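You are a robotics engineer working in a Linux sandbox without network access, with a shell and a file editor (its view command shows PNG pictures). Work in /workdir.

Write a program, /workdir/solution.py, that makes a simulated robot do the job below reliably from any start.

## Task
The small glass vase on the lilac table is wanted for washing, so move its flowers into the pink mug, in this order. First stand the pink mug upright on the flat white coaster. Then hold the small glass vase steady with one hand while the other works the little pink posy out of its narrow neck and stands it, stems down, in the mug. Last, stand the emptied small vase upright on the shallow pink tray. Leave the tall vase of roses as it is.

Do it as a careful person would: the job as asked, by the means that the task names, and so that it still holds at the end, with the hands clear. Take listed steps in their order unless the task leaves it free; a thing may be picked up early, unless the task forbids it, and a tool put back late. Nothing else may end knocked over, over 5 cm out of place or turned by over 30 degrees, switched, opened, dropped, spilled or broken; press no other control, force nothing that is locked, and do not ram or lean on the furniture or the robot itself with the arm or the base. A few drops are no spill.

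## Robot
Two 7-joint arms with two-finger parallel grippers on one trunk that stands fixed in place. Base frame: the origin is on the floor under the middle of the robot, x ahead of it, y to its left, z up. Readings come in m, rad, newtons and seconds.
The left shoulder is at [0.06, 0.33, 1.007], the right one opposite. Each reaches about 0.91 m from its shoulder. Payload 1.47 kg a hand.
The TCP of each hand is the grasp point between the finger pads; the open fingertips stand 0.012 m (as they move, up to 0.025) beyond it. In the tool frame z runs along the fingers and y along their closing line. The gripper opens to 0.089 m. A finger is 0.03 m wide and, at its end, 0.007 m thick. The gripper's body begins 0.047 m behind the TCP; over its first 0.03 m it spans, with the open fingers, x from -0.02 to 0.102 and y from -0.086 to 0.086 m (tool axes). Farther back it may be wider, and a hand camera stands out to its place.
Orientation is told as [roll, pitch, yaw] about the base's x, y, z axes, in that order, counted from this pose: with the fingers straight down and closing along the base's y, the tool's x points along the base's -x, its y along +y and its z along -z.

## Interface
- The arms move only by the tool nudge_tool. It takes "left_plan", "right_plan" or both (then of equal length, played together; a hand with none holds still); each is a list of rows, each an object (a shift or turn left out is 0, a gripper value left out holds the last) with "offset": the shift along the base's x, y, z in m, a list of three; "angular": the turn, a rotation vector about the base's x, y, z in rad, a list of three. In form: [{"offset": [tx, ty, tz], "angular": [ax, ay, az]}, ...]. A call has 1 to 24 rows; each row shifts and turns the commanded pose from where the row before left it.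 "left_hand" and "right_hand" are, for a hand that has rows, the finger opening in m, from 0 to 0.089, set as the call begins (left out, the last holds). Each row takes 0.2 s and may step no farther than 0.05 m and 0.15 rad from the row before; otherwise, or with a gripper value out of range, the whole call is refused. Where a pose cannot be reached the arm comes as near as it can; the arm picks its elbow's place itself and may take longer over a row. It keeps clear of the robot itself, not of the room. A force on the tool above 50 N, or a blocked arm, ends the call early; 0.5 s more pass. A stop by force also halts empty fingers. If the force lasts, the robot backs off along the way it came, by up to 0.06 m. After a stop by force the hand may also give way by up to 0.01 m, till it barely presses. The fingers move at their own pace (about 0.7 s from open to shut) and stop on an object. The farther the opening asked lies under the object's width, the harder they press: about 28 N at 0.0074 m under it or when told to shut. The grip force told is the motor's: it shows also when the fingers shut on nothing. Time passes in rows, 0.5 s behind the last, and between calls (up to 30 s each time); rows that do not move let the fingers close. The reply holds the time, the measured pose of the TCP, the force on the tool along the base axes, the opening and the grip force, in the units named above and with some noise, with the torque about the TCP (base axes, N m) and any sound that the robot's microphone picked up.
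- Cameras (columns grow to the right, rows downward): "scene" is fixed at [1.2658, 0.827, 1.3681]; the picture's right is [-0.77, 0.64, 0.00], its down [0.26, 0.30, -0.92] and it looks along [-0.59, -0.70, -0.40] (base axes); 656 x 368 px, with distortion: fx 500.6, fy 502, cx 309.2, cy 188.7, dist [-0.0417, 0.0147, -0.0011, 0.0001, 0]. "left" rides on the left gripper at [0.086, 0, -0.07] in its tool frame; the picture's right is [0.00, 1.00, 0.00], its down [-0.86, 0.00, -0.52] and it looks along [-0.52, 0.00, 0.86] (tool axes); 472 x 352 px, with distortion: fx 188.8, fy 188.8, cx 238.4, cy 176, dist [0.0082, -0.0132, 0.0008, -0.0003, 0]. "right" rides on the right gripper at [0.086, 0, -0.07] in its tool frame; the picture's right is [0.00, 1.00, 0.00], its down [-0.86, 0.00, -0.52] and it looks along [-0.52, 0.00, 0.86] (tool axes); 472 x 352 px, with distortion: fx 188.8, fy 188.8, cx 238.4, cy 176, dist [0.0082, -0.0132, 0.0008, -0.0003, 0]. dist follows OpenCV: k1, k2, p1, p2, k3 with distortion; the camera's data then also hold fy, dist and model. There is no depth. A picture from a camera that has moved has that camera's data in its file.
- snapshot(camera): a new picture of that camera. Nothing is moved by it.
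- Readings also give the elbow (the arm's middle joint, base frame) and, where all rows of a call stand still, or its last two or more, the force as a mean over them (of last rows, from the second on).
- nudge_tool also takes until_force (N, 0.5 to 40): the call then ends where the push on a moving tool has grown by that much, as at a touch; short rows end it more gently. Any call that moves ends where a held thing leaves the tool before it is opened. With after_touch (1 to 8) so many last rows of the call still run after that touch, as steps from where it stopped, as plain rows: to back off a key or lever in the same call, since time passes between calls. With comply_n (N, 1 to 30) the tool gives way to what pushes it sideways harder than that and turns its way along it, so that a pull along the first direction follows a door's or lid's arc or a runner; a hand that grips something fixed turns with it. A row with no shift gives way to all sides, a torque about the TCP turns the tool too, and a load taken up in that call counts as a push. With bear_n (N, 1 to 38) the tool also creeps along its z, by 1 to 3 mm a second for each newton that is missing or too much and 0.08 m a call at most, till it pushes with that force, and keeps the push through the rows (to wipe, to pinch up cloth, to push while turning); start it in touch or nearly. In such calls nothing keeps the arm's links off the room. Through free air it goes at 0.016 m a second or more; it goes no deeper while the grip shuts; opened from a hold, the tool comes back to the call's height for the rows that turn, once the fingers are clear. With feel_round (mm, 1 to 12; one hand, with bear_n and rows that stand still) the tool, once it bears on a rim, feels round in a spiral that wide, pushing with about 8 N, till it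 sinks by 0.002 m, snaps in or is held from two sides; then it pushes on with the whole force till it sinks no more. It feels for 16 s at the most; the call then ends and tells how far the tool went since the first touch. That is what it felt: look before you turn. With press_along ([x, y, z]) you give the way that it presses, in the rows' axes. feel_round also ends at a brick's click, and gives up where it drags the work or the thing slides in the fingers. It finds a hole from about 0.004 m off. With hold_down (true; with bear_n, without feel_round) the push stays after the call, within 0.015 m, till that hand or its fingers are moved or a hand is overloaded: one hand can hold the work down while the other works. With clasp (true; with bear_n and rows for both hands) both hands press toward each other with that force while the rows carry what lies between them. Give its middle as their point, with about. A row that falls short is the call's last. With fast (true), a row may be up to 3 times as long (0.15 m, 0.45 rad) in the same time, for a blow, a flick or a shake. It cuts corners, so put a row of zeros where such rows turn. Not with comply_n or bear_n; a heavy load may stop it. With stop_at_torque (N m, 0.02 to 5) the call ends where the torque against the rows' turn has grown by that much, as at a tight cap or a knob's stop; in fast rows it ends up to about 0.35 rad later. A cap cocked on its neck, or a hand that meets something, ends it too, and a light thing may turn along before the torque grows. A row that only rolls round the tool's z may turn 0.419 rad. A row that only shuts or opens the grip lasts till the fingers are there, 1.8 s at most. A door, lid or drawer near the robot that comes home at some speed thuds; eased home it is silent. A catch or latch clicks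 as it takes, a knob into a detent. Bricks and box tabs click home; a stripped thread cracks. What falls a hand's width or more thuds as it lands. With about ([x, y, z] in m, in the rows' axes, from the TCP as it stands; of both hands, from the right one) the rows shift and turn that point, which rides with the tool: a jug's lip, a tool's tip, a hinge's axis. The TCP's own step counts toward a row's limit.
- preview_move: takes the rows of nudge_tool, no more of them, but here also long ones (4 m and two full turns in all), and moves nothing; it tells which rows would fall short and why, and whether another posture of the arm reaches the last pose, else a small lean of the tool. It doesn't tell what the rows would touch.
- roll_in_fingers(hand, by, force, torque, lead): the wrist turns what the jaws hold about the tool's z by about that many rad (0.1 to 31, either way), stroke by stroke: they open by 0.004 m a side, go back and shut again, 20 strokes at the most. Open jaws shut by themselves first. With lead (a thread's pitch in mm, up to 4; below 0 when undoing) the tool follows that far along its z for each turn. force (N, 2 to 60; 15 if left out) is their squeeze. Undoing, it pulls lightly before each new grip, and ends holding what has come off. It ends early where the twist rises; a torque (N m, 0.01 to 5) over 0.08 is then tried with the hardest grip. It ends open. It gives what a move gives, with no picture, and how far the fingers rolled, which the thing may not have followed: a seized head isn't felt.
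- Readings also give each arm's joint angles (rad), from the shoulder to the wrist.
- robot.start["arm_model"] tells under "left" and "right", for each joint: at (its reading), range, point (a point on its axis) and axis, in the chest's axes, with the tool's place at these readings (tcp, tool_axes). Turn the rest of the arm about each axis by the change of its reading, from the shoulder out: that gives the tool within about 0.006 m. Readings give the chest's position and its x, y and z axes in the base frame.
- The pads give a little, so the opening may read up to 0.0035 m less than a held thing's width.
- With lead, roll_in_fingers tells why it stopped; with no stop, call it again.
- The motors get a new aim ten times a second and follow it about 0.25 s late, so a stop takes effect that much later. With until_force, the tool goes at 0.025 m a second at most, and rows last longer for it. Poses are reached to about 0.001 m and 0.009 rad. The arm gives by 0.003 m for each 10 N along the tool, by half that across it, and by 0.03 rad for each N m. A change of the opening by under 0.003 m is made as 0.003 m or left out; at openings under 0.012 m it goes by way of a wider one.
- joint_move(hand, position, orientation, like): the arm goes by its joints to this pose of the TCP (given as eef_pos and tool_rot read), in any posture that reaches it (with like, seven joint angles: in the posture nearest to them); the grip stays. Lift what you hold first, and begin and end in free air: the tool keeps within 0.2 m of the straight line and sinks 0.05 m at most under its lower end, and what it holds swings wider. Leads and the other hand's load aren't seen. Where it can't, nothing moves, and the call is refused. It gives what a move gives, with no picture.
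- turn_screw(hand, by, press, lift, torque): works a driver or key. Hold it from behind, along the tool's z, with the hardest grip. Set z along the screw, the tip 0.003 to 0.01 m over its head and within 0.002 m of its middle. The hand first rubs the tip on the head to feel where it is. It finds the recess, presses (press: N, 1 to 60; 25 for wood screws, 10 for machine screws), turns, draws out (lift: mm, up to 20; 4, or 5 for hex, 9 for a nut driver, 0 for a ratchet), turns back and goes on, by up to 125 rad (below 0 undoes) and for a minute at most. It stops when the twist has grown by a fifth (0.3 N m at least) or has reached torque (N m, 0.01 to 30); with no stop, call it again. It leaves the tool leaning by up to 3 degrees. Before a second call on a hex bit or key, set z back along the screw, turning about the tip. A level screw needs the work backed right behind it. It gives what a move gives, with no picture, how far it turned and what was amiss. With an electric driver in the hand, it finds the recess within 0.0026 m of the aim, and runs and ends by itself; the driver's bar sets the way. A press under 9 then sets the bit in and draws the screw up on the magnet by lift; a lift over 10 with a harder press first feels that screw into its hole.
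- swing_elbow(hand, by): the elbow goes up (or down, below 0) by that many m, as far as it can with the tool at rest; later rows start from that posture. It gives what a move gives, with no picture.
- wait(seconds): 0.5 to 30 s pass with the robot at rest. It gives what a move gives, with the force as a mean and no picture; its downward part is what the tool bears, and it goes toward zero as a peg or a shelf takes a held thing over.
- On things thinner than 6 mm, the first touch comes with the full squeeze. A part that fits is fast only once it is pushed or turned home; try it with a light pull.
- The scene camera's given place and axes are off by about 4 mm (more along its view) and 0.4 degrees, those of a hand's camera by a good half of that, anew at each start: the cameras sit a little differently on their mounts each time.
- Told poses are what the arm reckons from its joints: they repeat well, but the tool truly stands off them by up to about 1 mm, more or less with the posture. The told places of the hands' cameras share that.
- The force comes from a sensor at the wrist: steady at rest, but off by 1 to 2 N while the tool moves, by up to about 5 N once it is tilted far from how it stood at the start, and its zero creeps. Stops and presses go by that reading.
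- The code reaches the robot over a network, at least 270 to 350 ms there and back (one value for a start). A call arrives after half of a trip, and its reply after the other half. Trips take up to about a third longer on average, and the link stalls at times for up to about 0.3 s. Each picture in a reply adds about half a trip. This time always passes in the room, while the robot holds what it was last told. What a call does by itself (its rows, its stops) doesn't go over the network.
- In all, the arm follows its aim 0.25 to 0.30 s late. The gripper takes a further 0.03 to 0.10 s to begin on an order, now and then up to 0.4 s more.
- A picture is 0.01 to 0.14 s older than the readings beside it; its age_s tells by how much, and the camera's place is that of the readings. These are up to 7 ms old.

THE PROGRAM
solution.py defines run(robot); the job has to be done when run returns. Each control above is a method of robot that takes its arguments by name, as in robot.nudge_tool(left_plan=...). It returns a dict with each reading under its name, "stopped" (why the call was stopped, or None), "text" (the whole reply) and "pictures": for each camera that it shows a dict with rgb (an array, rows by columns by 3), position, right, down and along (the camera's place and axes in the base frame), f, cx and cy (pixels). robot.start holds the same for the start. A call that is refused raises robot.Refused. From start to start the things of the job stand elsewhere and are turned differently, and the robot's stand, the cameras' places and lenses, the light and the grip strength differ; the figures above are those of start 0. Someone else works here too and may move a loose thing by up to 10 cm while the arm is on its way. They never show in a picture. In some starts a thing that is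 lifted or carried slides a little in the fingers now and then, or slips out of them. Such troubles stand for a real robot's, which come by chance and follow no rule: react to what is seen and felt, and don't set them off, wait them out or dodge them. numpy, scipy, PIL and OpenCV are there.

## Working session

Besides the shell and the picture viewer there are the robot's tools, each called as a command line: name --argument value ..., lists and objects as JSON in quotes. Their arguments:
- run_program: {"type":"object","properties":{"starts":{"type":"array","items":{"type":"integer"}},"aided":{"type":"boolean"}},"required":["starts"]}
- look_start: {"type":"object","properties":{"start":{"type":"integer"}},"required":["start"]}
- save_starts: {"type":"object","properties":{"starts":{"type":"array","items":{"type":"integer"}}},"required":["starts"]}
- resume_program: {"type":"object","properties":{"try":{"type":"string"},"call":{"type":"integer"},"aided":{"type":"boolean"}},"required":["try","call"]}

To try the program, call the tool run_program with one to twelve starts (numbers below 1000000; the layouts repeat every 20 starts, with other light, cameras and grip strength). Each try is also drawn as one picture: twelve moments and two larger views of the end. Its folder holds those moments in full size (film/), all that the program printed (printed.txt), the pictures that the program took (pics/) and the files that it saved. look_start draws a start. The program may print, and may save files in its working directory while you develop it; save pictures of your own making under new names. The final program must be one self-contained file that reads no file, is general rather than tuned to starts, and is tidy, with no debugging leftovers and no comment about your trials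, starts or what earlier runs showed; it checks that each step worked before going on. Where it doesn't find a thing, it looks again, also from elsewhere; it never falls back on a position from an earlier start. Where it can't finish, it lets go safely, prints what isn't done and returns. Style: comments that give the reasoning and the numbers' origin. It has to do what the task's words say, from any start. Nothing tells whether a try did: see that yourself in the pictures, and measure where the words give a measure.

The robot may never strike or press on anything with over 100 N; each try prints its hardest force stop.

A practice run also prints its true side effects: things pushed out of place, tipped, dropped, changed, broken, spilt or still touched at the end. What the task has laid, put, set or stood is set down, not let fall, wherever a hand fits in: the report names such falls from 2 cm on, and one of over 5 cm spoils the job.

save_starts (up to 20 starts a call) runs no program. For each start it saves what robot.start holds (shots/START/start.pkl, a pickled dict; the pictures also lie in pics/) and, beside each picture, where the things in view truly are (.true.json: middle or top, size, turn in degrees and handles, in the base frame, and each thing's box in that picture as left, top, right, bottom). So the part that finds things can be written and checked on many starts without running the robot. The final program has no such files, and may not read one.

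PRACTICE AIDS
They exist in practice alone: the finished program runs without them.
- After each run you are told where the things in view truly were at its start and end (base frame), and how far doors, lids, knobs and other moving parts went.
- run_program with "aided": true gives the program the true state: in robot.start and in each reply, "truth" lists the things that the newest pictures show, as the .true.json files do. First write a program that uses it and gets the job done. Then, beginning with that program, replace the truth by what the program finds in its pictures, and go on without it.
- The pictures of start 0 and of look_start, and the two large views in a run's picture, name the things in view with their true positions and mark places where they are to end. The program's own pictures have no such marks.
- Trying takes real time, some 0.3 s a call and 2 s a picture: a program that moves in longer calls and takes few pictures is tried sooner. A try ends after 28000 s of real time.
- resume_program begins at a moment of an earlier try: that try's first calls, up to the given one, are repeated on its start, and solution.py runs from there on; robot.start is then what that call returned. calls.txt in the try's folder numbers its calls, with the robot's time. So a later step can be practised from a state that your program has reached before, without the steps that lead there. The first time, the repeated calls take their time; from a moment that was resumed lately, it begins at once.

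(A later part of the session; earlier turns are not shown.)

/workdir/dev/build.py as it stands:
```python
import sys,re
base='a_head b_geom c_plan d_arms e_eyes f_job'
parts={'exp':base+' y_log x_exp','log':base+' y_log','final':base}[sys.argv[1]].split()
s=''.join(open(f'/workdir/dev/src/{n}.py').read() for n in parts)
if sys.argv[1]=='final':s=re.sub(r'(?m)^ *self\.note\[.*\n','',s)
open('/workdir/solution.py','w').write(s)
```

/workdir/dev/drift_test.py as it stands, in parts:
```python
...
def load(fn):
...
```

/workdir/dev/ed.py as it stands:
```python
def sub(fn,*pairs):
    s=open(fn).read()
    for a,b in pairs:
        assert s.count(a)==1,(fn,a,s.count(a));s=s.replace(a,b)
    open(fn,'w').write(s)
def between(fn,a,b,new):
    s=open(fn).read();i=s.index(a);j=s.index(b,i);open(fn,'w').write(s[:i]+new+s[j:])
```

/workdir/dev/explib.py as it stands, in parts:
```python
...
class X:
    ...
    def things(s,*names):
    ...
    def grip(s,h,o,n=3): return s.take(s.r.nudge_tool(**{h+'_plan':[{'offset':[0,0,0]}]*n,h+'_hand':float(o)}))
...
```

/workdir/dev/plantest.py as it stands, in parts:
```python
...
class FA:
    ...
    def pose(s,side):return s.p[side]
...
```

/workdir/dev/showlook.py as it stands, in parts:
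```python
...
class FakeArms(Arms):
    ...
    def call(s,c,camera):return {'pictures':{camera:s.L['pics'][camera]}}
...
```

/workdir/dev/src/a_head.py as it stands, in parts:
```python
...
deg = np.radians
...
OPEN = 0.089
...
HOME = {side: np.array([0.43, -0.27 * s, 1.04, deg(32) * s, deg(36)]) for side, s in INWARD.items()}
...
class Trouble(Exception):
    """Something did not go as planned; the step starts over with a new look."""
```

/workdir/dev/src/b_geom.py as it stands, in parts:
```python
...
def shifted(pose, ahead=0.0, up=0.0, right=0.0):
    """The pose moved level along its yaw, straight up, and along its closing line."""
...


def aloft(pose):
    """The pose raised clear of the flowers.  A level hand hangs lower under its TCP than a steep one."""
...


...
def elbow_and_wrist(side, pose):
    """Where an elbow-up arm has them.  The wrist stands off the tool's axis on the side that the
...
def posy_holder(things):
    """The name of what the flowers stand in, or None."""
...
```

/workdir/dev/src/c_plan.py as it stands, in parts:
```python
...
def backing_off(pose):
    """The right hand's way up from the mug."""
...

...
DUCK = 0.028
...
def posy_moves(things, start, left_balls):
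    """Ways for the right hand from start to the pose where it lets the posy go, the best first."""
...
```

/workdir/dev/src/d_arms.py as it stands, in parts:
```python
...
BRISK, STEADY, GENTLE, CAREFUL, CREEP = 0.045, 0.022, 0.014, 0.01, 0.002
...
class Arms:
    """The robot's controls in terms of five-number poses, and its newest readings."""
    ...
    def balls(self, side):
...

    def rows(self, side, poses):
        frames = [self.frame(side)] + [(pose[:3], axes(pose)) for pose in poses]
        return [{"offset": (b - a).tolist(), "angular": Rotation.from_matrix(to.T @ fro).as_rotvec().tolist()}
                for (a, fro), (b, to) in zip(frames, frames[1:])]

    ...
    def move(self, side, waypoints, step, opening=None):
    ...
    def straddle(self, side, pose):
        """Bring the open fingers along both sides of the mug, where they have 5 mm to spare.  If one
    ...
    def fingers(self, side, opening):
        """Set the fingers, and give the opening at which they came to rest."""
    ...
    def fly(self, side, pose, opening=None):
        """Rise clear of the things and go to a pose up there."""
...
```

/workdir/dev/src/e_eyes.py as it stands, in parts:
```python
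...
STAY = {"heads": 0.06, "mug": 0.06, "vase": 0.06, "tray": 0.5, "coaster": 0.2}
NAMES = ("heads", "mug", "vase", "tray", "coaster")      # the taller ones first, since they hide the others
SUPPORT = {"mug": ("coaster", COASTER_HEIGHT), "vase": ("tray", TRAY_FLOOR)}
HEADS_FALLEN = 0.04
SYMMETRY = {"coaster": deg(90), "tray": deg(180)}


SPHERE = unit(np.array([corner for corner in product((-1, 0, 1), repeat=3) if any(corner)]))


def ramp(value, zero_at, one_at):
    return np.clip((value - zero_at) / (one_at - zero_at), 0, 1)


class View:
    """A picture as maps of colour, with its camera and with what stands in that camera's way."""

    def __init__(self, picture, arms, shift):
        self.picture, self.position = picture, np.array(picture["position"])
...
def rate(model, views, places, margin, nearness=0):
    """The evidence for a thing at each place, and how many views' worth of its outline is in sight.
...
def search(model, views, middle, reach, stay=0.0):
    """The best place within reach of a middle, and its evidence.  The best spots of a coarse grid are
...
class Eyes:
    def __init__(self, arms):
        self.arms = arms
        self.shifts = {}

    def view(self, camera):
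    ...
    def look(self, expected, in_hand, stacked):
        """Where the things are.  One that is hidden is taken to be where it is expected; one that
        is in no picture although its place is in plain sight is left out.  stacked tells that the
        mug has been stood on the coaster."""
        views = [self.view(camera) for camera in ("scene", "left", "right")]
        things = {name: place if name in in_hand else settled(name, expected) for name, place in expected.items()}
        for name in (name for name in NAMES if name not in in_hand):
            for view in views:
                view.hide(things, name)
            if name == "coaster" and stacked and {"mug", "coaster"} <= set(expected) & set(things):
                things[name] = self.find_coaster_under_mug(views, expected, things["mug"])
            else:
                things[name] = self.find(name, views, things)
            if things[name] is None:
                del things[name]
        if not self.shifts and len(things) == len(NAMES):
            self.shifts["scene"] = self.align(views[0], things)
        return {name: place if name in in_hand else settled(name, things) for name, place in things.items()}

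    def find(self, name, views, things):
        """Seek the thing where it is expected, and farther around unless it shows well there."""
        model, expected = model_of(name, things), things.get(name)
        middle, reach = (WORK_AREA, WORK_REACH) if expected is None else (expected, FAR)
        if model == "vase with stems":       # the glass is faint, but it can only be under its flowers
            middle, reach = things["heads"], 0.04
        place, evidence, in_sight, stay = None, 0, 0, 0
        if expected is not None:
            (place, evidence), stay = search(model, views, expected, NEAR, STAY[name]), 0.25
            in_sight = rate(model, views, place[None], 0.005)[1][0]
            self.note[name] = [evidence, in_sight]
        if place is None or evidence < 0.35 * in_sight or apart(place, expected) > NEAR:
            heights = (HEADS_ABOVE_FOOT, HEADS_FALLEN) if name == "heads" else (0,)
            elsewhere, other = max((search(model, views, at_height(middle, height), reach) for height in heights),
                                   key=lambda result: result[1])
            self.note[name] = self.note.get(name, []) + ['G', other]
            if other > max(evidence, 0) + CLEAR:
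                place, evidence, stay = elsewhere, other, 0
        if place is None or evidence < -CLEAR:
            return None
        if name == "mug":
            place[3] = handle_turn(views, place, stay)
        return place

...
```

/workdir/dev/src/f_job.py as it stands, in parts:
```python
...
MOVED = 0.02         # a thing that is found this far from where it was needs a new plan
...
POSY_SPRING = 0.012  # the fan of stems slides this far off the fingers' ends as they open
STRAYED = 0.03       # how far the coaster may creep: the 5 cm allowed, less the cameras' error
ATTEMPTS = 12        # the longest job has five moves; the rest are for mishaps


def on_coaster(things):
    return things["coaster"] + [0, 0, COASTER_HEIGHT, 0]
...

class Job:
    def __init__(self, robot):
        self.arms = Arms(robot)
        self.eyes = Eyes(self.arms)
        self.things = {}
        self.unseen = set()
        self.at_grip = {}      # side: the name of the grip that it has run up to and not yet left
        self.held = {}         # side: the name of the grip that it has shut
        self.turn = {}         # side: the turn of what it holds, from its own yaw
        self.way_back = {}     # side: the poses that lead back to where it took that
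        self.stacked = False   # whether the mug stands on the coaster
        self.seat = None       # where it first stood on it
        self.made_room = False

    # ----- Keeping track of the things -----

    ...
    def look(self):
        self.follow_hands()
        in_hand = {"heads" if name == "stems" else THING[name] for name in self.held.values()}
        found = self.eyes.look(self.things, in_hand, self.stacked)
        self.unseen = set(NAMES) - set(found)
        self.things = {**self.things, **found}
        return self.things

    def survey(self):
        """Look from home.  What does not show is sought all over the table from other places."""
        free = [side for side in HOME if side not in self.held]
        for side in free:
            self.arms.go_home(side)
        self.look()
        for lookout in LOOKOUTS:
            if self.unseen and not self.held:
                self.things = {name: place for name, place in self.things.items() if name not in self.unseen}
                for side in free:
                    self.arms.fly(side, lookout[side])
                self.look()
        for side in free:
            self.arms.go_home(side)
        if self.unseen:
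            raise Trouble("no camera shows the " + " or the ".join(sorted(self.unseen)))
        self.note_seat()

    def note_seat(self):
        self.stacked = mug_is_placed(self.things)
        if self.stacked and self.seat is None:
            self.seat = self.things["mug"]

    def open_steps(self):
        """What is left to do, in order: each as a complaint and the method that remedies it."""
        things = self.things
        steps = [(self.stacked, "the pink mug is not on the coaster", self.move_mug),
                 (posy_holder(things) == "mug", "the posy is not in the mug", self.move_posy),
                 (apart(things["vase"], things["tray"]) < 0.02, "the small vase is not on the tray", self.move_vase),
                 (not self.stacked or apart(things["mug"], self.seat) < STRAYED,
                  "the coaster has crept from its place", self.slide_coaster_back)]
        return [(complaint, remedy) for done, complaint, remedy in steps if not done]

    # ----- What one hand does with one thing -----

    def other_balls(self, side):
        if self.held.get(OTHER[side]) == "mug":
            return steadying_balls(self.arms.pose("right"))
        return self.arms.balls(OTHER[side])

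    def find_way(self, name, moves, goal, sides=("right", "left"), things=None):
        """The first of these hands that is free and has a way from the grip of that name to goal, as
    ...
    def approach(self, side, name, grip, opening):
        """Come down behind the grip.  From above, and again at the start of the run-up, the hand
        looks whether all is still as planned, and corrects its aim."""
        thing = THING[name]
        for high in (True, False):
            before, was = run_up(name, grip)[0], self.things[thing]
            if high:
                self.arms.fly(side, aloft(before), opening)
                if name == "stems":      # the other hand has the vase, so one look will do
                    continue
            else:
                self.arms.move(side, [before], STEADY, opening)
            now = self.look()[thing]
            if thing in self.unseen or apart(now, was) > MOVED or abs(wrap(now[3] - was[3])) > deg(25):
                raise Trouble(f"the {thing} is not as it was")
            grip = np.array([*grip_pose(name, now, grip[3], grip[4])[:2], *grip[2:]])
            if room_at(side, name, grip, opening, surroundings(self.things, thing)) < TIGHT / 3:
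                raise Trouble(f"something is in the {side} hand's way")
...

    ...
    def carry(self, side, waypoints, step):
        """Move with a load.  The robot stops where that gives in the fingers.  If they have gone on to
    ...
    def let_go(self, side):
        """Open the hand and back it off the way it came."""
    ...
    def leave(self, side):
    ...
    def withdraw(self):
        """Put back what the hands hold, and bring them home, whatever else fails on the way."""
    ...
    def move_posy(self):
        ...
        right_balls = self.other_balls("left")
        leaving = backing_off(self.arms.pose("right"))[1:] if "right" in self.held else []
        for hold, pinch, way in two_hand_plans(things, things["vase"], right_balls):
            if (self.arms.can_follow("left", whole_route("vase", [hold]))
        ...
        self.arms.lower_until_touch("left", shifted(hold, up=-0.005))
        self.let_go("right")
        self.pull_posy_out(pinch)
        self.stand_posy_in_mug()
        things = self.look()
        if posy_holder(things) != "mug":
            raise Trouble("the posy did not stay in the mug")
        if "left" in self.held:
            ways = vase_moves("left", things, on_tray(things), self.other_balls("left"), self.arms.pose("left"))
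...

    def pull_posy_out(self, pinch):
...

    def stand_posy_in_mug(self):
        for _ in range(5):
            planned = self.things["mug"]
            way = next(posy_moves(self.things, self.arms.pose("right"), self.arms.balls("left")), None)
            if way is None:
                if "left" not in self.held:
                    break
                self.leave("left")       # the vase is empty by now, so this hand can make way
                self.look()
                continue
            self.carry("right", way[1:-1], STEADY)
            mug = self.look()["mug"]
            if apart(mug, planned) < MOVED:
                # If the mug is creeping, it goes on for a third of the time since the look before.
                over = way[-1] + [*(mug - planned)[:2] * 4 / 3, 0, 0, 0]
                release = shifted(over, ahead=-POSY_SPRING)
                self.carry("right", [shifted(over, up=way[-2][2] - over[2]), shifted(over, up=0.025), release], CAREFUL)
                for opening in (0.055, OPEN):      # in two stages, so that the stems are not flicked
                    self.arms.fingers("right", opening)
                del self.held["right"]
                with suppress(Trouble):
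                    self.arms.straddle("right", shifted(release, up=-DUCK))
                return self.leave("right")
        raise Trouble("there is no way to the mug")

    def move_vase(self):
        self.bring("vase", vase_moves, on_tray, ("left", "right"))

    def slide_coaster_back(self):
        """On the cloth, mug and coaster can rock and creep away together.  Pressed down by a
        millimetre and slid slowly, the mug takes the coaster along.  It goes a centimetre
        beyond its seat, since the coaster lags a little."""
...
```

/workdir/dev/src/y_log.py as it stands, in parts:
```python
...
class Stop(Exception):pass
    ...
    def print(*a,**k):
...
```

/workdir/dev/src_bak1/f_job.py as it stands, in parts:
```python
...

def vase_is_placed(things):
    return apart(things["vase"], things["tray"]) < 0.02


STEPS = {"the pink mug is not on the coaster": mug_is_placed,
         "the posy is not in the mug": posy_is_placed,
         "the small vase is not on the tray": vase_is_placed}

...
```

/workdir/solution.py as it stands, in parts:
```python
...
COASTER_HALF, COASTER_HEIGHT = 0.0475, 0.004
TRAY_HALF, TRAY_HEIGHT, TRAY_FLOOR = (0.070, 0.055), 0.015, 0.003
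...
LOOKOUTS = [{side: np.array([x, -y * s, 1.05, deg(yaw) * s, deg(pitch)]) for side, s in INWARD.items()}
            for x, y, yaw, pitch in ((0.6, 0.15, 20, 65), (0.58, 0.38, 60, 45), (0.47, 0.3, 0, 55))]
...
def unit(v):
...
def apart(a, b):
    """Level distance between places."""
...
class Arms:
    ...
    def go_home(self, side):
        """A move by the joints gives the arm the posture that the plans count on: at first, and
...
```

```bash
cd /workdir/dev; ls /workdir/runs/036_start94 /workdir/runs/036_start94/film; sed -n '88,99p' /workdir/runs/036_start94/calls.txt | cut -c1-250; export OMP_NUM_THREADS=1; cat > elb.py <<'E'
import glob
exec(open('showlook.py').read().split("if __name__")[0])
for f in sorted(glob.glob('/workdir/runs/03[356]_*/looks.pkl')):
    Ls=pickle.load(open(f,'rb'))
    for i,L in enumerate(Ls):
        a=FakeArms(L);p=a.pose('right')
        if abs(p[4])<0.05 and p[2]<0.86 and 'vase' in L['in_hand']:
            e,w=elbow_and_wrist('right',p)
            print(f.split('/')[-2],i,(p*[1000,1000,1000,57.3,57.3]).round().astype(int),'elbow',np.round(L['readings']['right_elbow'],2),'model',e.round(2),np.round(L['readings']['right_joint angles'],2))
E
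python elb.py; python showlook.py 036_start94 12 15 19
```

```text
/workdir/runs/036_start94:
calls.txt
film
film.png
log.txt
looks.pkl
pics
printed.txt
solution.py

/workdir/runs/036_start94/film:
00_0s.png
01_15s.png
02_32s.png
03_57s.png
04_78s.png
05_93s.png
06_111s.png
07_131s.png
08_159s.png
09_194s.png
10_226s.png
11_248s.png
88 132.4 s nudge_tool
89 134.0 s nudge_tool
90 136.6 s nudge_tool
91 139.5 s nudge_tool
92 142.0 s nudge_tool
93 142.3 s snapshot
94 142.8 s snapshot
95 143.3 s snapshot
96 145.9 s nudge_tool
97 147.6 s nudge_tool
98 150.4 s nudge_tool
99 152.0 s nudge_tool
033_start64 12 [577 -24 843  64   0] elbow [ 0.28 -0.32  1.21] model [ 0.27 -0.28  1.21] [-0.02  0.65  0.26  2.16  2.16  1.24 -2.95]
033_start66 12 [605 -25 845  67   0] elbow [ 0.28 -0.27  1.2 ] model [ 0.28 -0.28  1.2 ] [ 0.27  0.69 -0.08  2.05  2.16  1.38 -2.78]
033_start70 16 [744   9 844  58   0] elbow [ 0.33 -0.3   1.12] model [ 0.32 -0.26  1.13] [ 0.03  1.    0.34  1.48  2.11  0.94 -2.76]
033_start71 14 [638 175 843  73   0] elbow [ 0.31 -0.22  1.12] model [ 0.3  -0.19  1.12] [ 0.37  1.    0.23  1.47  2.16  0.99 -2.72]
033_start73 30 [694  36 846  46   0] elbow [ 0.3  -0.27  1.17] model [ 0.29 -0.23  1.17] [ 0.18  0.84  0.28  1.77  2.63  0.99 -3.07]
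033_start75 15 [557   1 843  67   0] elbow [ 0.28 -0.31  1.21] model [ 0.27 -0.27  1.21] [ 0.01  0.65  0.28  2.17  2.16  1.24 -2.96]
033_start77 13 [725  54 843  62   0] elbow [ 0.33 -0.29  1.12] model [ 0.32 -0.24  1.12] [ 0.08  1.03  0.36  1.45  2.09  0.92 -2.76]
033_start78 13 [614  -2 844  74   0] elbow [ 0.3  -0.32  1.18] model [ 0.3  -0.28  1.18] [ 0.    0.79  0.24  1.89  1.92  1.23 -2.76]
033_start83 10 [679   0 843  33   0] elbow [ 0.27 -0.22  1.19] model [ 0.27 -0.23  1.19] [ 0.5   0.73 -0.05  1.96  3.03  1.12 -3.06]
035_start82 11 [563  78 843  72   0] elbow [ 0.3  -0.31  1.18] model [ 0.27 -0.23  1.19] [-0.04  0.8   0.5   1.98  2.1   1.05 -2.97]
035_start84 11 [571 -43 843  62   0] elbow [ 0.27 -0.34  1.21] model [ 0.27 -0.29  1.22] [-0.11  0.63  0.32  2.21  2.14  1.23 -2.98]
035_start86 11 [606 -26 844  67   0] elbow [ 0.3  -0.37  1.18] model [ 0.29 -0.28  1.2 ] [-0.26  0.78  0.51  2.01  1.95  1.08 -2.92]
035_start89 11 [709  57 844  46   0] elbow [ 0.24 -0.13  1.13] model [ 0.29 -0.22  1.15] [-2.18 -1.    2.53  1.7   2.94  1.15 -2.54]
036_start80 15 [ 775 -146  843   63    0] elbow [ 0.31 -0.49  0.99] model [ 0.34 -0.34  1.11] [-0.75  1.58  1.28  1.45  0.64  0.48 -2.25]
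036_start90 11 [743  10 843  58   0] elbow [ 0.29 -0.18  1.11] model [ 0.32 -0.26  1.13] [-2.46 -1.05  2.6   1.55  2.57  1.32 -2.43]
036_start91 11 [713  83 843  59   0] elbow [ 0.33 -0.29  1.12] model [ 0.31 -0.22  1.13] [ 0.08  1.03  0.46  1.47  2.21  0.83 -2.89]
036_start93 7 [693  36 842  46   0] elbow [ 0.3  -0.25  1.17] model [ 0.29 -0.23  1.17] [ 0.28  0.83  0.16  1.78  2.66  1.03 -3.01]
036_start94 15 [713  64 844  52   0] elbow [ 0.32 -0.38  0.87] model [ 0.3  -0.22  1.14] [-0.41  2.07  1.64  1.66 -0.2  -0.32 -1.88]
036_start94 19 [724  54 843  57   0] elbow [ 0.33 -0.29  1.13] model [ 0.31 -0.23  1.13] [ 0.08  1.    0.39  1.51  2.24  0.88 -2.88]
036_start95 15 [622 -50 843  59   0] elbow [ 0.25 -0.19  1.18] model [ 0.28 -0.29  1.2 ] [-2.37 -0.78  2.54  2.13  2.5   1.57 -2.62]
036_start97 11 [618  26 842  76   0] elbow [ 0.33 -0.44  1.07] model [ 0.3  -0.26  1.17] [-0.56  1.26  1.08  1.8   1.38  0.58 -2.78]
036_start99 11 [711 115 844  50   0] elbow [ 0.24 -0.12  1.11] model [ 0.3  -0.2   1.13] [-2.18 -1.06  2.57  1.53  2.93  1.06 -2.54]
```

View /workdir/dev/v.png

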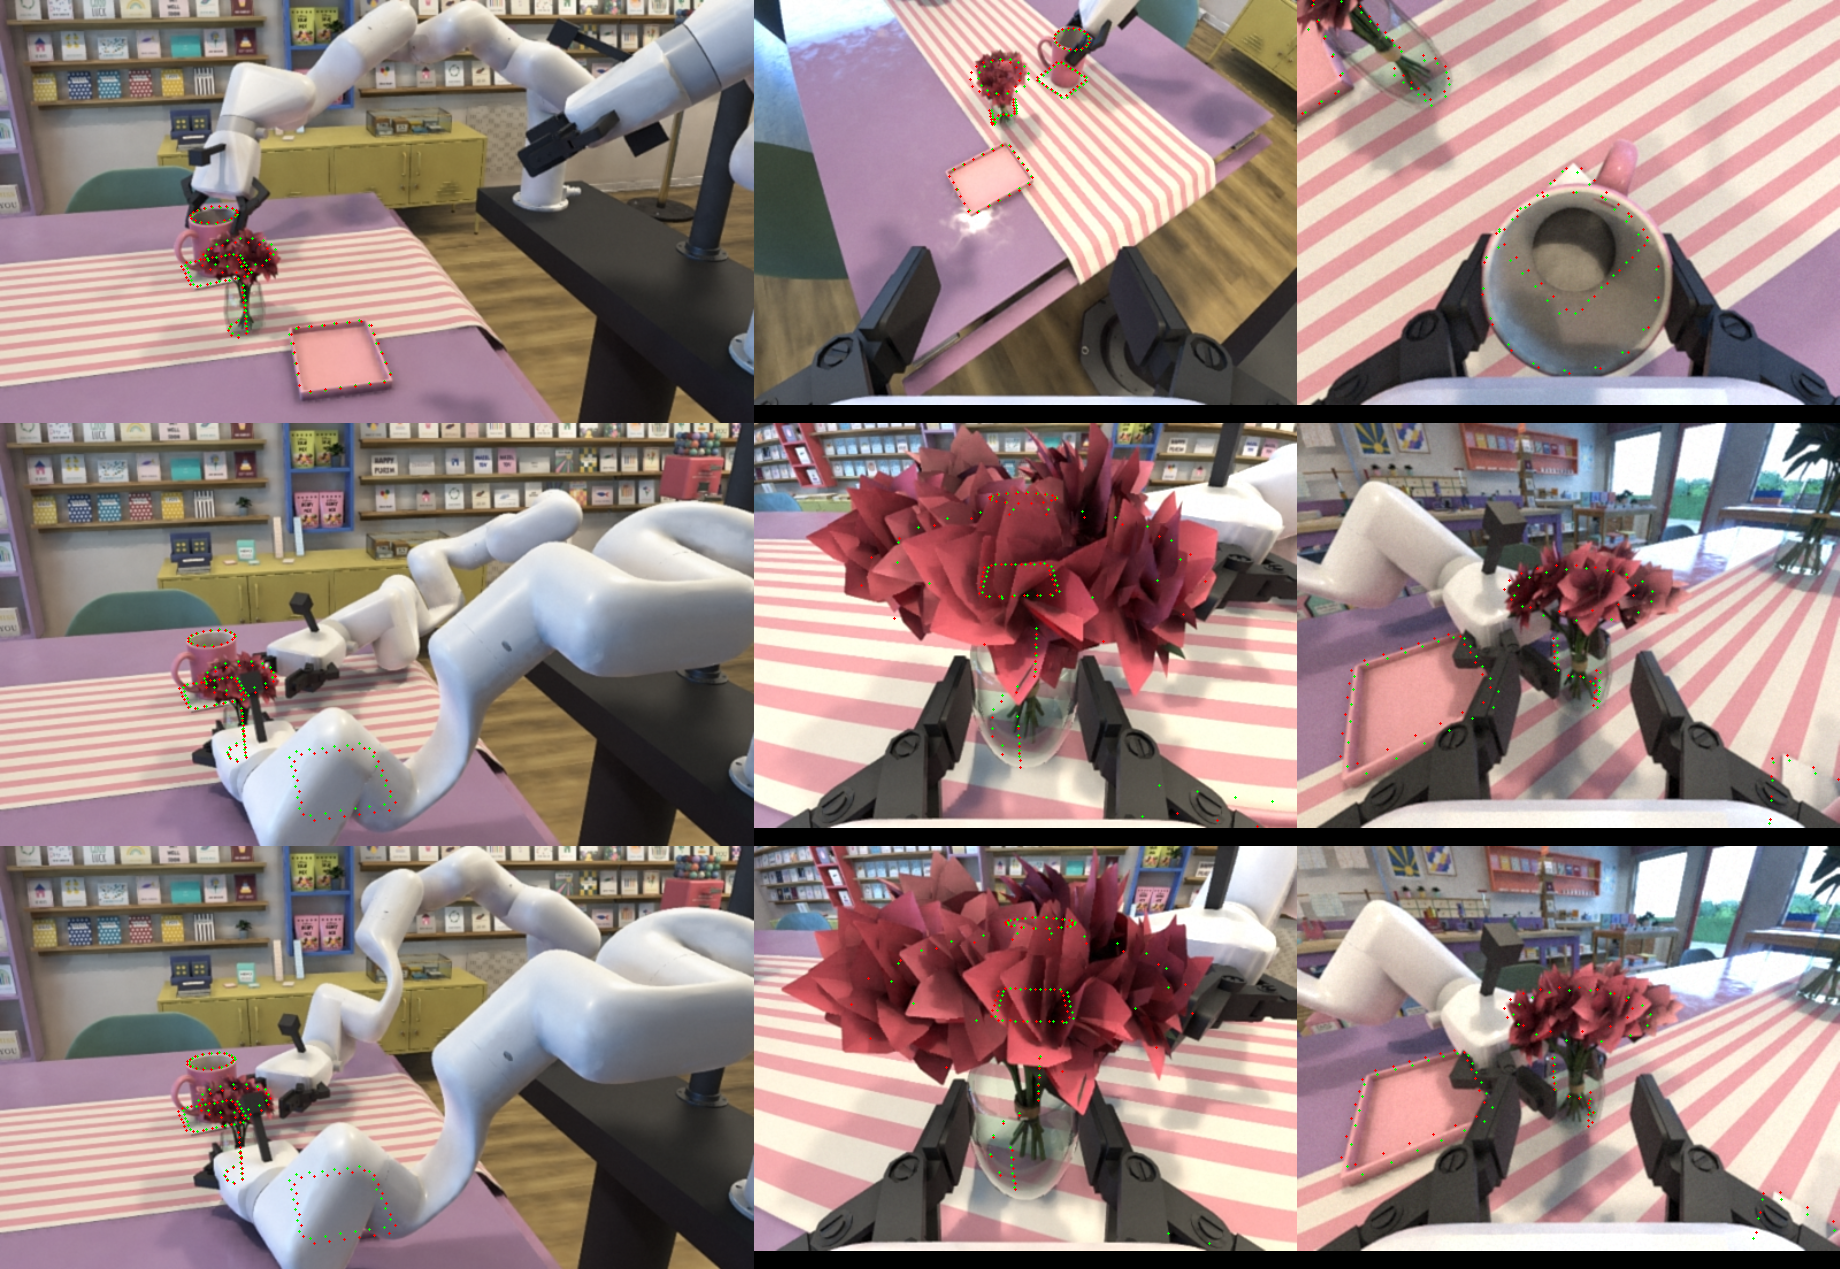

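```bash
cd /workdir/dev; cp src/x_exp.py x_exp_034.py; cat > src/x_exp.py <<'E'

def run(robot):
    a=Arms(robot)
    def show(w):
        p=a.pose('right');print(w,'%.1f'%a.readings['clock'],p.round(3),'elbow',np.round(a.readings['right_elbow'],2),'model',elbow_and_wrist('right',p)[0].round(2),np.round(a.readings['right_joint angles'],2))
    show('start')
    p=a.pose('right')
    for k in range(2):
        r=a.call('swing_elbow',hand='right',by=float(elbow_and_wrist('right',p)[0][2]-a.readings['right_elbow'][2]));show('swung');print(r['text'][:200])
    a.move('right',[shifted(p,up=0.843-p[2])],STEADY);show('down')
E
python build.py exp
```

```text
(no output)
```

resume_program --try "036_start94" --call 91 --aided true

```text
start 94: the program crashed; ended at 147 s after 3 calls; force stops 0; side effects: bud vase is still touched; runner is still touched; picture: runs/037_start94/film.png
truly, at the start (base frame, m): mug middle [0.508, -0.04, 0.808], turned -129.0 degrees; coaster middle [0.802, -0.07, 0.763], turned 104.0 degrees; small glass vase middle [0.75, 0.04, 0.795], turned -90.0 degrees; pink posy middle [0.75, 0.034, 0.835], turned -90.0 degrees; staff mug top [0.519, -0.026, 0.768], turned -129.0 degrees; nib drying tray middle [0.65, 0.22, 0.768], turned -90.0 degrees
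truly, at the end (base frame, m): mug middle [0.82, -0.069, 0.812], turned 33.0 degrees; coaster middle [0.808, -0.072, 0.763], turned 102.0 degrees; small glass vase middle [0.763, 0.121, 0.795], turned -86.0 degrees; pink posy middle [0.763, 0.114, 0.835], turned -87.0 degrees; nib drying tray middle [0.65, 0.22, 0.768], turned -90.0 degrees; lilac table near leaf first support bar middle [0.817, 0.34, 0.691], slid to 0.0 (shut 0.0, open 0.42)
truly, parts that move: lilac table near leaf second support bar slides from 0 (shut) to 420 (open) mm: 0 at the start, 0 to 0 on the way, 0 at the end; lilac table near leaf first support bar slides from 0 (shut) to 420 (open) mm: 0 at the start, 0 to 0 on the way, 0 at the end
start 139.5 [0.714 0.062 1.    0.902 0.   ] elbow [ 0.35 -0.39  0.97] model [ 0.25 -0.24  1.22] [-0.39  1.76  1.82  1.73  0.42 -0.47 -2.2 ]
swung 142.5 [ 7.140e-01  6.300e-02  1.001e+00  9.040e-01 -1.000e-03] elbow [ 0.34 -0.32  1.12] model [ 0.25 -0.24  1.22] [-0.08  1.05  0.65  1.54 -0.83 -0.75  0.02]
clock: 142.5
left_eef_pos: [0.7612, 0.1369, 0.8048]
left_tool_rot: [0.007, 1.447, 1.747]
left_force: [-0.1, -0.6, 0.4]
left_torque: [0.1, -0.01, 0.04]
left_opening: 0.056
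left_finger_force: 18.9
left_
swung 143.8 [ 0.713  0.063  1.     0.906 -0.001] elbow [ 0.33 -0.3   1.13] model [ 0.25 -0.24  1.22] [ 0.03  1.    0.47  1.52 -0.81 -0.82  0.16]
clock: 143.8
left_eef_pos: [0.7612, 0.1369, 0.8048]
left_tool_rot: [0.007, 1.447, 1.747]
left_force: [0.0, -0.8, 0.6]
left_torque: [0.12, 0.0, 0.03]
left_opening: 0.056
left_finger_force: 18.6
left_jo
Traceback (most recent call last):
  File "solution.py", line 1476, in run
    a.move('right',[shifted(p,up=0.843-p[2])],STEADY);show('down')
    ~~~~~~^^^^^^^^^^^^^^^^^^^^^^^^^^^^^^^^^^^^^^^^^^^
  File "solution.py", line 617, in move
    self.check_arrival(side, waypoints[-1], stopped)
    ~~~~~~~~~~~~~~~~~~^^^^^^^^^^^^^^^^^^^^^^^^^^^^^^
  File "solution.py", line 622, in check_arrival
    raise Trouble(f"the {side} hand did not get where it was sent ({stopped or 'out of reach'})")
<run_path>.Trouble: the right hand did not get where it was sent (stopped in row 8 (right hand): the arm was blocked (hand on something outside); the commanded pose is now the measured one)
```

```bash
cd /workdir/dev; export OMP_NUM_THREADS=1; cat > j6.py <<'E'
import glob
exec(open('showlook.py').read().split("if __name__")[0])
R=[]
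for f in sorted(glob.glob('/workdir/runs/0[23][0-9]_*/looks.pkl')):
    try:Ls=pickle.load(open(f,'rb'))
    except Exception:continue
    for i,L in enumerate(Ls):
        if not isinstance(L,dict) or 'readings' not in L:continue
        a=FakeArms(L)
        for s in HOME:
            p=a.pose(s)
            if np.linalg.norm(p-HOME[s])<0.05:continue
            e,w=elbow_and_wrist(s,p);j=L['readings'][s+'_joint angles']
            R.append((f.split('/')[-2],i,s,np.degrees(p[4]),p[2],j[5],L['readings'][s+'_elbow'][2]-e[2]))
print(len(R))
for r in R:
    if r[5]<0.45 or r[6]<-0.09:print('%s %d %s pitch %.0f z %.2f j6 %.2f elbow %.2f'%r)
E
python j6.py | head -70
```

```text
1245
023_start20 11 right pitch 55 z 0.96 j6 0.70 elbow -0.12
023_start20 12 right pitch 55 z 0.91 j6 0.57 elbow -0.12
023_start22 7 right pitch 30 z 0.86 j6 0.21 elbow -0.00
023_start22 8 right pitch 30 z 0.84 j6 0.15 elbow -0.00
023_start22 9 right pitch 30 z 0.84 j6 0.15 elbow -0.00
023_start30 5 right pitch 50 z 0.96 j6 1.63 elbow -0.12
023_start30 6 right pitch 50 z 0.90 j6 1.53 elbow -0.13
023_start34 1 left pitch 14 z 0.99 j6 0.44 elbow -0.00
023_start34 7 left pitch 45 z 0.86 j6 0.33 elbow -0.02
023_start34 8 left pitch 45 z 0.84 j6 0.28 elbow -0.02
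023_start34 9 left pitch 45 z 0.84 j6 0.28 elbow -0.02
023_start34 10 left pitch 46 z 0.84 j6 0.36 elbow -0.02
023_start34 11 left pitch 46 z 0.84 j6 0.36 elbow -0.02
025_start21 2 right pitch 55 z 0.90 j6 0.29 elbow -0.00
025_start25 2 right pitch 55 z 0.90 j6 0.38 elbow -0.00
025_start25 3 right pitch 55 z 0.86 j6 0.31 elbow -0.00
025_start25 4 right pitch 55 z 0.84 j6 0.27 elbow -0.00
025_start25 5 right pitch 55 z 0.84 j6 0.27 elbow -0.00
025_start26 9 left pitch 14 z 0.99 j6 0.44 elbow -0.00
025_start27 3 right pitch 55 z 0.86 j6 0.26 elbow 0.00
025_start27 4 right pitch 55 z 0.84 j6 0.21 elbow 0.00
025_start27 5 right pitch 55 z 0.84 j6 0.21 elbow 0.00
025_start29 1 right pitch 55 z 0.96 j6 0.99 elbow -0.14
025_start29 2 right pitch 55 z 0.90 j6 0.89 elbow -0.14
025_start32 3 right pitch 55 z 0.86 j6 0.20 elbow 0.00
025_start32 4 right pitch 55 z 0.84 j6 0.15 elbow -0.00
025_start32 5 right pitch 55 z 0.84 j6 0.15 elbow -0.00
025_start33 3 right pitch 60 z 0.86 j6 0.38 elbow 0.00
025_start33 9 right pitch 30 z 0.86 j6 0.34 elbow 0.00
025_start33 10 right pitch 30 z 0.84 j6 0.32 elbow 0.00
025_start33 11 right pitch 30 z 0.84 j6 0.32 elbow 0.00
025_start36 1 right pitch 55 z 0.96 j6 1.20 elbow -0.13
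025_start36 2 right pitch 55 z 0.90 j6 1.11 elbow -0.14
025_start36 9 left pitch 14 z 0.99 j6 0.31 elbow 0.00
025_start38 11 left pitch 14 z 0.99 j6 0.44 elbow -0.00
025_start40 13 left pitch 14 z 0.99 j6 0.36 elbow -0.00
025_start40 17 right pitch 55 z 0.96 j6 0.86 elbow -0.15
025_start40 18 right pitch 55 z 0.91 j6 0.75 elbow -0.16
026_start29 1 right pitch 55 z 0.96 j6 0.99 elbow -0.14
026_start29 2 right pitch 55 z 0.90 j6 0.88 elbow -0.14
026_start32 3 right pitch 55 z 0.86 j6 0.21 elbow 0.00
026_start43 5 left pitch 14 z 0.99 j6 0.43 elbow -0.00
027_start54 1 left pitch 14 z 0.99 j6 0.45 elbow -0.00
028_start45 3 right pitch 55 z 0.88 j6 0.37 elbow 0.00
028_start47 3 right pitch 55 z 0.88 j6 0.29 elbow 0.00
028_start54 7 left pitch 45 z 0.88 j6 0.35 elbow -0.02
029_start41 2 right pitch 55 z 0.91 j6 0.32 elbow -0.00
029_start42 7 right pitch 30 z 0.88 j6 0.21 elbow -0.00
029_start44 1 left pitch 14 z 0.99 j6 0.42 elbow 0.00
029_start44 7 right pitch 55 z 0.88 j6 0.44 elbow 0.00
029_start46 1 left pitch 14 z 0.99 j6 0.44 elbow -0.00
029_start46 10 right pitch 55 z 0.88 j6 0.41 elbow 0.00
029_start49 1 right pitch 60 z 0.96 j6 1.11 elbow -0.15
029_start49 2 right pitch 60 z 0.92 j6 1.02 elbow -0.15
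029_start49 4 right pitch 60 z 0.96 j6 1.12 elbow -0.15
029_start49 5 right pitch 60 z 0.92 j6 1.04 elbow -0.16
029_start50 5 right pitch 50 z 0.96 j6 1.65 elbow -0.12
029_start50 6 right pitch 50 z 0.91 j6 1.53 elbow -0.14
029_start50 14 right pitch -0 z 0.96 j6 0.44 elbow -0.00
029_start51 7 right pitch 30 z 0.88 j6 0.31 elbow 0.00
029_start52 10 right pitch 55 z 0.88 j6 0.38 elbow 0.00
029_start55 1 left pitch 14 z 0.99 j6 0.33 elbow -0.00
029_start55 6 right pitch 50 z 0.91 j6 1.66 elbow -0.09
029_start56 4 right pitch 55 z 0.96 j6 1.21 elbow -0.13
029_start56 5 right pitch 55 z 0.91 j6 1.13 elbow -0.15
029_start56 8 left pitch 14 z 0.99 j6 0.31 elbow 0.00
030_start44 1 left pitch 14 z 0.99 j6 0.41 elbow 0.00
030_start49 2 right pitch 60 z 0.96 j6 1.11 elbow -0.15
030_start49 3 right pitch 60 z 0.92 j6 1.02 elbow -0.15
```

```bash
cd /workdir/dev; export OMP_NUM_THREADS=1; python j6.py | awk '$9<0.14 || ($5<20 && $11<-0.05)'; python - <<'E'
from ed import *
f='src/f_job.py'
sub(f,
('''        self.made_room = False
''','''        self.made_room = False
        self.looked_at = 0.0
'''),
('''        self.unseen = set(NAMES) - set(found)
''','''        self.unseen, self.looked_at = set(NAMES) - set(found), self.arms.readings["clock"]
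'''),
('''        leaving = backing_off(self.arms.pose("right"))[1:] if "right" in self.held else []
''','''        leaving = [*backing_off(self.arms.pose("right"))[1:], HOME["right"]] if "right" in self.held else []
'''),
('''        self.let_go("right")
        self.pull_posy_out(pinch)
''','''        self.leave("right")      # by way of home, or the wrist may come to the stems upside down
        self.pull_posy_out(pinch)
'''),
('''        if posy_holder(things) != "mug":
            raise Trouble("the posy did not stay in the mug")
''','''        if "heads" in self.unseen or posy_holder(things) != "mug":
            raise Trouble("the posy did not stay in the mug")
'''),
('''                self.arms.fly(side, aloft(before), opening)
''','''                self.arms.fly(side, aloft(before), opening)
                if grip[4] < deg(20) and self.arms.wrist_hangs(side):
                    raise Trouble(f"the {side} wrist would touch the table")
'''),
)
between(f,'    def stand_posy_in_mug(self):','    def move_vase(self):','''    def stand_posy_in_mug(self):
        """The flowers blind the right hand's camera, so the other two find the mug under them."""
        for _ in range(5):
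            planned, then = self.things["mug"], self.looked_at
            way = next(posy_moves(self.things, self.arms.pose("right"), self.arms.balls("left")), None)
            if way:
                self.carry("right", way[1:-1], STEADY)
                shift = self.look()["mug"] - planned
            if "left" in self.held and (not way or self.eyes.in_sight["mug"] < 0.3):
                self.leave("left")       # the vase is empty by now, so this hand can make way and look on
                self.look()
            elif not way:
                break
            elif "mug" not in self.unseen and np.hypot(*shift[:2]) < MOVED:
                # A creeping mug goes on for the 5 s or so until the posy is in.
                shift *= 1 + 5 / (self.looked_at - then)
                return self.release_posy(way[-1] + [*shift[:2], 0, 0, 0])
        raise Trouble("there is no way to the mug")

    def release_posy(self, over_rim):
        release = shifted(over_rim, ahead=-POSY_SPRING)
        above = shifted(over_rim, up=self.arms.pose("right")[2] - over_rim[2])
        self.carry("right", [above, shifted(over_rim, up=0.025), release], CAREFUL)
        for opening in (0.055, OPEN):      # in two stages, so that the stems are not flicked
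            self.arms.fingers("right", opening)
        del self.held["right"]
        with suppress(Trouble):
            self.arms.straddle("right", shifted(release, up=-DUCK))
        self.leave("right")

''')
sub('src/d_arms.py',('''    def rows(self, side, poses):
''','''    def wrist_hangs(self, side):
        """With the sixth joint bent the other way, the wrist is under a level hand instead of over it."""
        return self.readings[f"{side}_joint angles"][5] < 0

    def rows(self, side, poses):
'''))
E
grep -n "stay\|STAY\|NEAR\|FAR\|CLEAR" src/e_eyes.py
```

```text
1245
033_start62 7 left pitch 30 z 0.88 j6 0.09 elbow 0.00
033_start62 8 left pitch 30 z 0.85 j6 0.03 elbow 0.00
035_start82 8 right pitch 30 z 0.85 j6 0.13 elbow -0.00
035_start82 9 right pitch 30 z 0.85 j6 0.13 elbow -0.00
035_start82 10 right pitch 30 z 0.85 j6 0.13 elbow -0.00
036_start80 15 right pitch -0 z 0.84 j6 0.48 elbow -0.12
036_start80 16 right pitch 0 z 0.96 j6 -0.48 elbow -0.38
036_start94 15 right pitch -0 z 0.84 j6 -0.32 elbow -0.27
036_start97 11 right pitch 0 z 0.84 j6 0.58 elbow -0.10
036_start97 12 right pitch -0 z 0.96 j6 0.30 elbow -0.07
7:NEAR = 0.016         # a thing is first sought this close to where it is expected
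8:FAR = 0.13
9:CLEAR = 0.3
10:STAY = {"heads": 0.06, "mug": 0.06, "vase": 0.06, "tray": 0.5, "coaster": 0.2}
87:        return u, v, (depth > 0.02) & (depth < sample(self.depth, u, v, cv2.INTER_NEAREST))
90:def sample(image, u, v, how=cv2.INTER_LINEAR):
178:def search(model, views, middle, reach, stay=0.0):
181:    middle costs the evidence given as stay."""
185:        return rate(model, views, places, margin, nearness)[0] - stay * np.hypot(apart(places, middle), turned) / 0.01
187:    coarse = 0.005 if model.startswith("vase") or stay else 0.01
188:    turns = np.arange(0, SYMMETRY[model], deg(15)) if model in SYMMETRY and not stay else (0.0,)
192:    for _ in range(1 if stay else 3):
211:def handle_turn(views, mug, stay):
213:    costs up to stay."""
221:        seen &= np.isinf(sample(body, u, v, cv2.INTER_NEAREST))
226:    return wrap(mug[3] + turns[np.argmax(evidence - stay * np.minimum(1, np.abs(turns) / deg(45)))])
280:        middle, reach = (WORK_AREA, WORK_REACH) if expected is None else (expected, FAR)
283:        place, evidence, in_sight, stay = None, 0, 0, 0
285:            (place, evidence), stay = search(model, views, expected, NEAR, STAY[name]), 0.25
288:        if place is None or evidence < 0.35 * in_sight or apart(place, expected) > NEAR:
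293:            if other > max(evidence, 0) + CLEAR:
294:                place, evidence, stay = elsewhere, other, 0
295:        if place is None or evidence < -CLEAR:
298:            place[3] = handle_turn(views, place, stay)
305:        if apart(mug, expected["mug"]) > NEAR:
306:            place, evidence = search("coaster", views, expected["coaster"], NEAR, STAY["coaster"])
308:            if evidence > 2 * CLEAR:
```

```bash
cd /workdir/dev; export OMP_NUM_THREADS=1; python - <<'E'
from ed import *
f='src/e_eyes.py'
between(f,'NEAR = 0.016','def ramp(','''NAMES = ("heads", "mug", "vase", "tray", "coaster")      # the taller ones first, since they hide the others
SUPPORT = {"mug": ("coaster", COASTER_HEIGHT), "vase": ("tray", TRAY_FLOOR)}    # what may be under a thing
SYMMETRY = {"coaster": deg(90), "tray": deg(180)}        # the turn after which a thing looks the same
HEADS_FALLEN = 0.04      # the height of the flower heads' middle if the posy lay on the table

# A thing is first sought within the cameras' error of where it is expected, then as far off as
# somebody may have moved it.  A mug on the coaster may have crept some way in between.
NEAR, CREPT, FAR = 0.016, 0.05, 0.13
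# Evidence counts 1 for a whole, clear outline in one picture; the patterned cloth gives up to this.
CLEAR = 0.3
# The evidence that a centimetre's shift has to gain.  The flat things need more, since the stripes
# and a glancing view distort what shows of them.
STAY = {"heads": 0.06, "mug": 0.06, "vase": 0.06, "tray": 0.5, "coaster": 0.2}
SPHERE = unit(np.array([corner for corner in product((-1, 0, 1), repeat=3) if any(corner)]))


''')
sub(f,('''        self.shifts = {}
''','''        self.shifts = {}       # camera: the correction of its picture, in pixels
        self.in_sight = {}     # thing: how many views' worth of its outline the last look had
'''),
('''                things[name] = self.find(name, views, things)
''','''                things[name] = self.find(name, views, things, creeping=stacked and name == "mug")
'''),
('def find(self, name, views, things):','def find(self, name, views, things, creeping):'),
('''            (place, evidence), stay = search(model, views, expected, NEAR, STAY[name]), 0.25
            in_sight = rate(model, views, place[None], 0.005)[1][0]
''','''            near = (CREPT, STAY[name] * NEAR / CREPT) if creeping else (NEAR, STAY[name])
            (place, evidence), stay = search(model, views, expected, *near), 0.25
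            in_sight = rate(model, views, place[None], 0.005)[1][0]
'''),
('''        if place is None or evidence < -CLEAR:
''','''        self.in_sight[name] = in_sight
        if place is None or evidence < -CLEAR:
'''))
f='src/f_job.py'
between(f,'    def survey(self):','    def note_seat','''    def survey(self):
        """Look from home.  What does not show is sought all over the table from other places."""
        for side in (side for side in HOME if side not in self.held):
            self.arms.go_home(side)
        self.look()
        if self.unseen:
            self.withdraw()
            for lookout in (*LOOKOUTS, HOME):
                for side in HOME:
                    self.arms.fly(side, lookout[side])
                self.things = {name: place for name, place in self.things.items() if name not in self.unseen}
                self.look()
                if not self.unseen:
                    break
            self.withdraw()
        if not self.unseen:
            self.note_seat()

''')
between(f,'    def open_steps(self):','    # ----- What one hand','''    def open_steps(self):
        """What is left to do, in words, and the methods that may come next."""
        if self.unseen:
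            return [f"no camera shows {WORDS[name]}" for name in sorted(self.unseen)], []
        things, holder = self.things, posy_holder(self.things)
        steps = [(self.stacked, "the pink mug is not on the coaster", self.move_mug),
                 (holder == "mug", "the posy is not in the mug", holder and self.move_posy),
                 (vase_is_placed(things), "the small vase is not on the tray", self.move_vase)]
        undone = [complaint for done, complaint, _ in steps if not done]
        remedies = [remedy for done, _, remedy in steps if not done and remedy][:1]
        if self.stacked and apart(things["mug"], self.seat) > STRAYED:
            undone.append("the coaster has crept from its place")
            remedies.append(self.slide_coaster_back)
        return undone, remedies

''')
sub(f,('''class Job:
''','''def vase_is_placed(things):
    """The tray's floor leaves the vase 2 cm of play across."""
    return bool(apart(things["vase"], things["tray"]) < 0.02)


class Job:
'''),
('''ATTEMPTS = 12        # the longest job has five moves; the rest are for mishaps
''','''ATTEMPTS = 12        # the longest job has five moves; the rest are for mishaps
WORDS = {"heads": "the posy", "mug": "the pink mug", "vase": "the small vase", "tray": "the tray",
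         "coaster": "the coaster"}
'''))
s=open(f).read();s=s[:s.index('def run(robot):')]+'''def run(robot):
    job = Job(robot)
    undone, remedy, failed = ["the arms could not get to where they look from"], None, None
    for attempts_left in range(ATTEMPTS, -1, -1):
        try:
            job.survey()
            undone, remedies = job.open_steps()
            if not remedies or not attempts_left:
                break
            remedy = remedies[-1] if remedies[0] == failed else remedies[0]    # the other may clear the way
            remedy()
            failed = None
        except Trouble as trouble:
            print(f"Starting over: {trouble}.")
            failed = remedy
            job.withdraw()
    job.withdraw()
    print(f"Not done: {'; '.join(undone)}." if undone
          else "Done: the posy stands in the mug on the coaster, and the vase on the tray.")
'''
open(f,'w').write(s)
E
python build.py log; python -c "import ast;ast.parse(open('/workdir/solution.py').read())"; cat plantest.py | head -60
```

```text
"""dry run of the job's planning with a fake robot"""
import sys,time
from kin import truth
exec(''.join(open(f'/workdir/dev/src/{n}.py').read() for n in ['a_head','b_geom','c_plan','d_arms','f_job']))
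def world(i):
    th=truth(i);T={}
    t=th['mug'];a=deg(t['yaw']);T['mug']=np.array([t['centre'][0]-.019*np.cos(a),t['centre'][1]-.019*np.sin(a),TABLE,a])
    for n,k in (('coaster','coaster'),('tray','nib drying tray'),('vase','small glass vase')):
        T[n]=np.array([*th[k]['centre'][:2],TABLE,deg(th[k]['yaw']) if n!='vase' else 0])
    T['heads']=T['vase']+[0,0,HEADS_ABOVE_FOOT,0];return T
def f(p):return '(%.2f %.2f y%d p%d)'%(p[0],p[1],np.degrees(p[3]),round(np.degrees(p[4])))
class FA:
    def __init__(s):s.p=dict(HOME)
    def can_follow(s,*a):return True
    def pose(s,side):return s.p[side]
    def balls(s,side):return arm_balls(side,s.p[side],OPEN)
class Done(Exception):pass
class Dry(Job):
    def __init__(s,T,room):s.things=T;s.arms=FA();s.out='';s.made_room=room;s.held={};s.stacked=False
    def transfer(s,name,moves,goal_of,side,way):
        T=s.things;s.out+=f'{side[0]}:{name}{f(way[-1])} '
        if name=='mug':
            T['mug']=carried('mug',way[-1],T['mug'][3]-way[0][3])
            if goal_of is on_coaster:
                T['mug'][:2]=toward_handle(T['mug'],T['mug'][3],-MUG_BALANCE)[:2]
                if side=='right':s.held={'right':'mug'};s.arms.p['right']=grip_pose('mug',T['mug'],*way[-1][3:])
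        else:T['vase']=carried('vase',way[-1])*[1,1,1,0];T['heads']=T['vase']+[0,0,HEADS_ABOVE_FOOT,0]
    def take(s,side,name,hold):
        T=s.things;h,p,w=next(two_hand_plans(T,T['vase'],s.other_balls('left')));s.out+='%s L%d R%d in%d '%('STEADY' if s.held else 'free',*np.degrees([h[3],p[3],w[-1][3]]))
        s.held={};s.arms.p=dict(HOME);T['heads']=T['mug']+[0,0,0.115,0]
        w=next(vase_moves('left',T,on_tray(T),s.arms.balls('right'),h),None);s.out+='NO TRAY' if w is None else 'tray%d/%d'%(np.degrees(w[-1][3]),len(w))
        if w is None:s.out+=' anew:%s'%((s.find_way('vase',vase_moves,on_tray(T),('left','right')) or ['NO'])[0])
        T['vase']=on_tray(T);g=T['mug'];T['mug']=g+[.02,-.03,0,0];T['heads']=T['mug']+[0,0,0.115,0];T['coaster']=T['coaster']+[.02,-.03,0,0]
        s.out+=' slide:%s'%((s.find_way('wall',wall_moves,g) or 'NO')[0]);raise Done
def sim(T,room=False):
    j=J[0]=Dry(T,room)
    for k in range(7):
        try:j.move_posy() if mug_is_placed(T) else j.move_mug()
        except Done:break
        except Trouble as t:j.out+='TROUBLE '+str(t)[:22]+' ';j.held={};j.arms.p=dict(HOME)
    return j.out
def one(a):
    t=time.time();r=sim(world(a[0]),a[1]);return '%d %s %.0fs'%(a[0],r,time.time()-t)
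def timed(a):
    import signal
    def h(*_):raise TimeoutError
    signal.signal(signal.SIGALRM,h);signal.alarm(25)
    try:return one(a)
    except TimeoutError:return '%d TIMEOUT %s'%(a[0],J[0].out)
    finally:signal.alarm(0)
J=[None]
if __name__=='__main__':
    from multiprocessing import Pool
    for r in Pool(2).imap(timed,[(i,False) for i in range(20)]):print(r,flush=True)
#print('\n'.join(Pool(2).map(one,[(i,room) for i in range(20)])),'\n')
```

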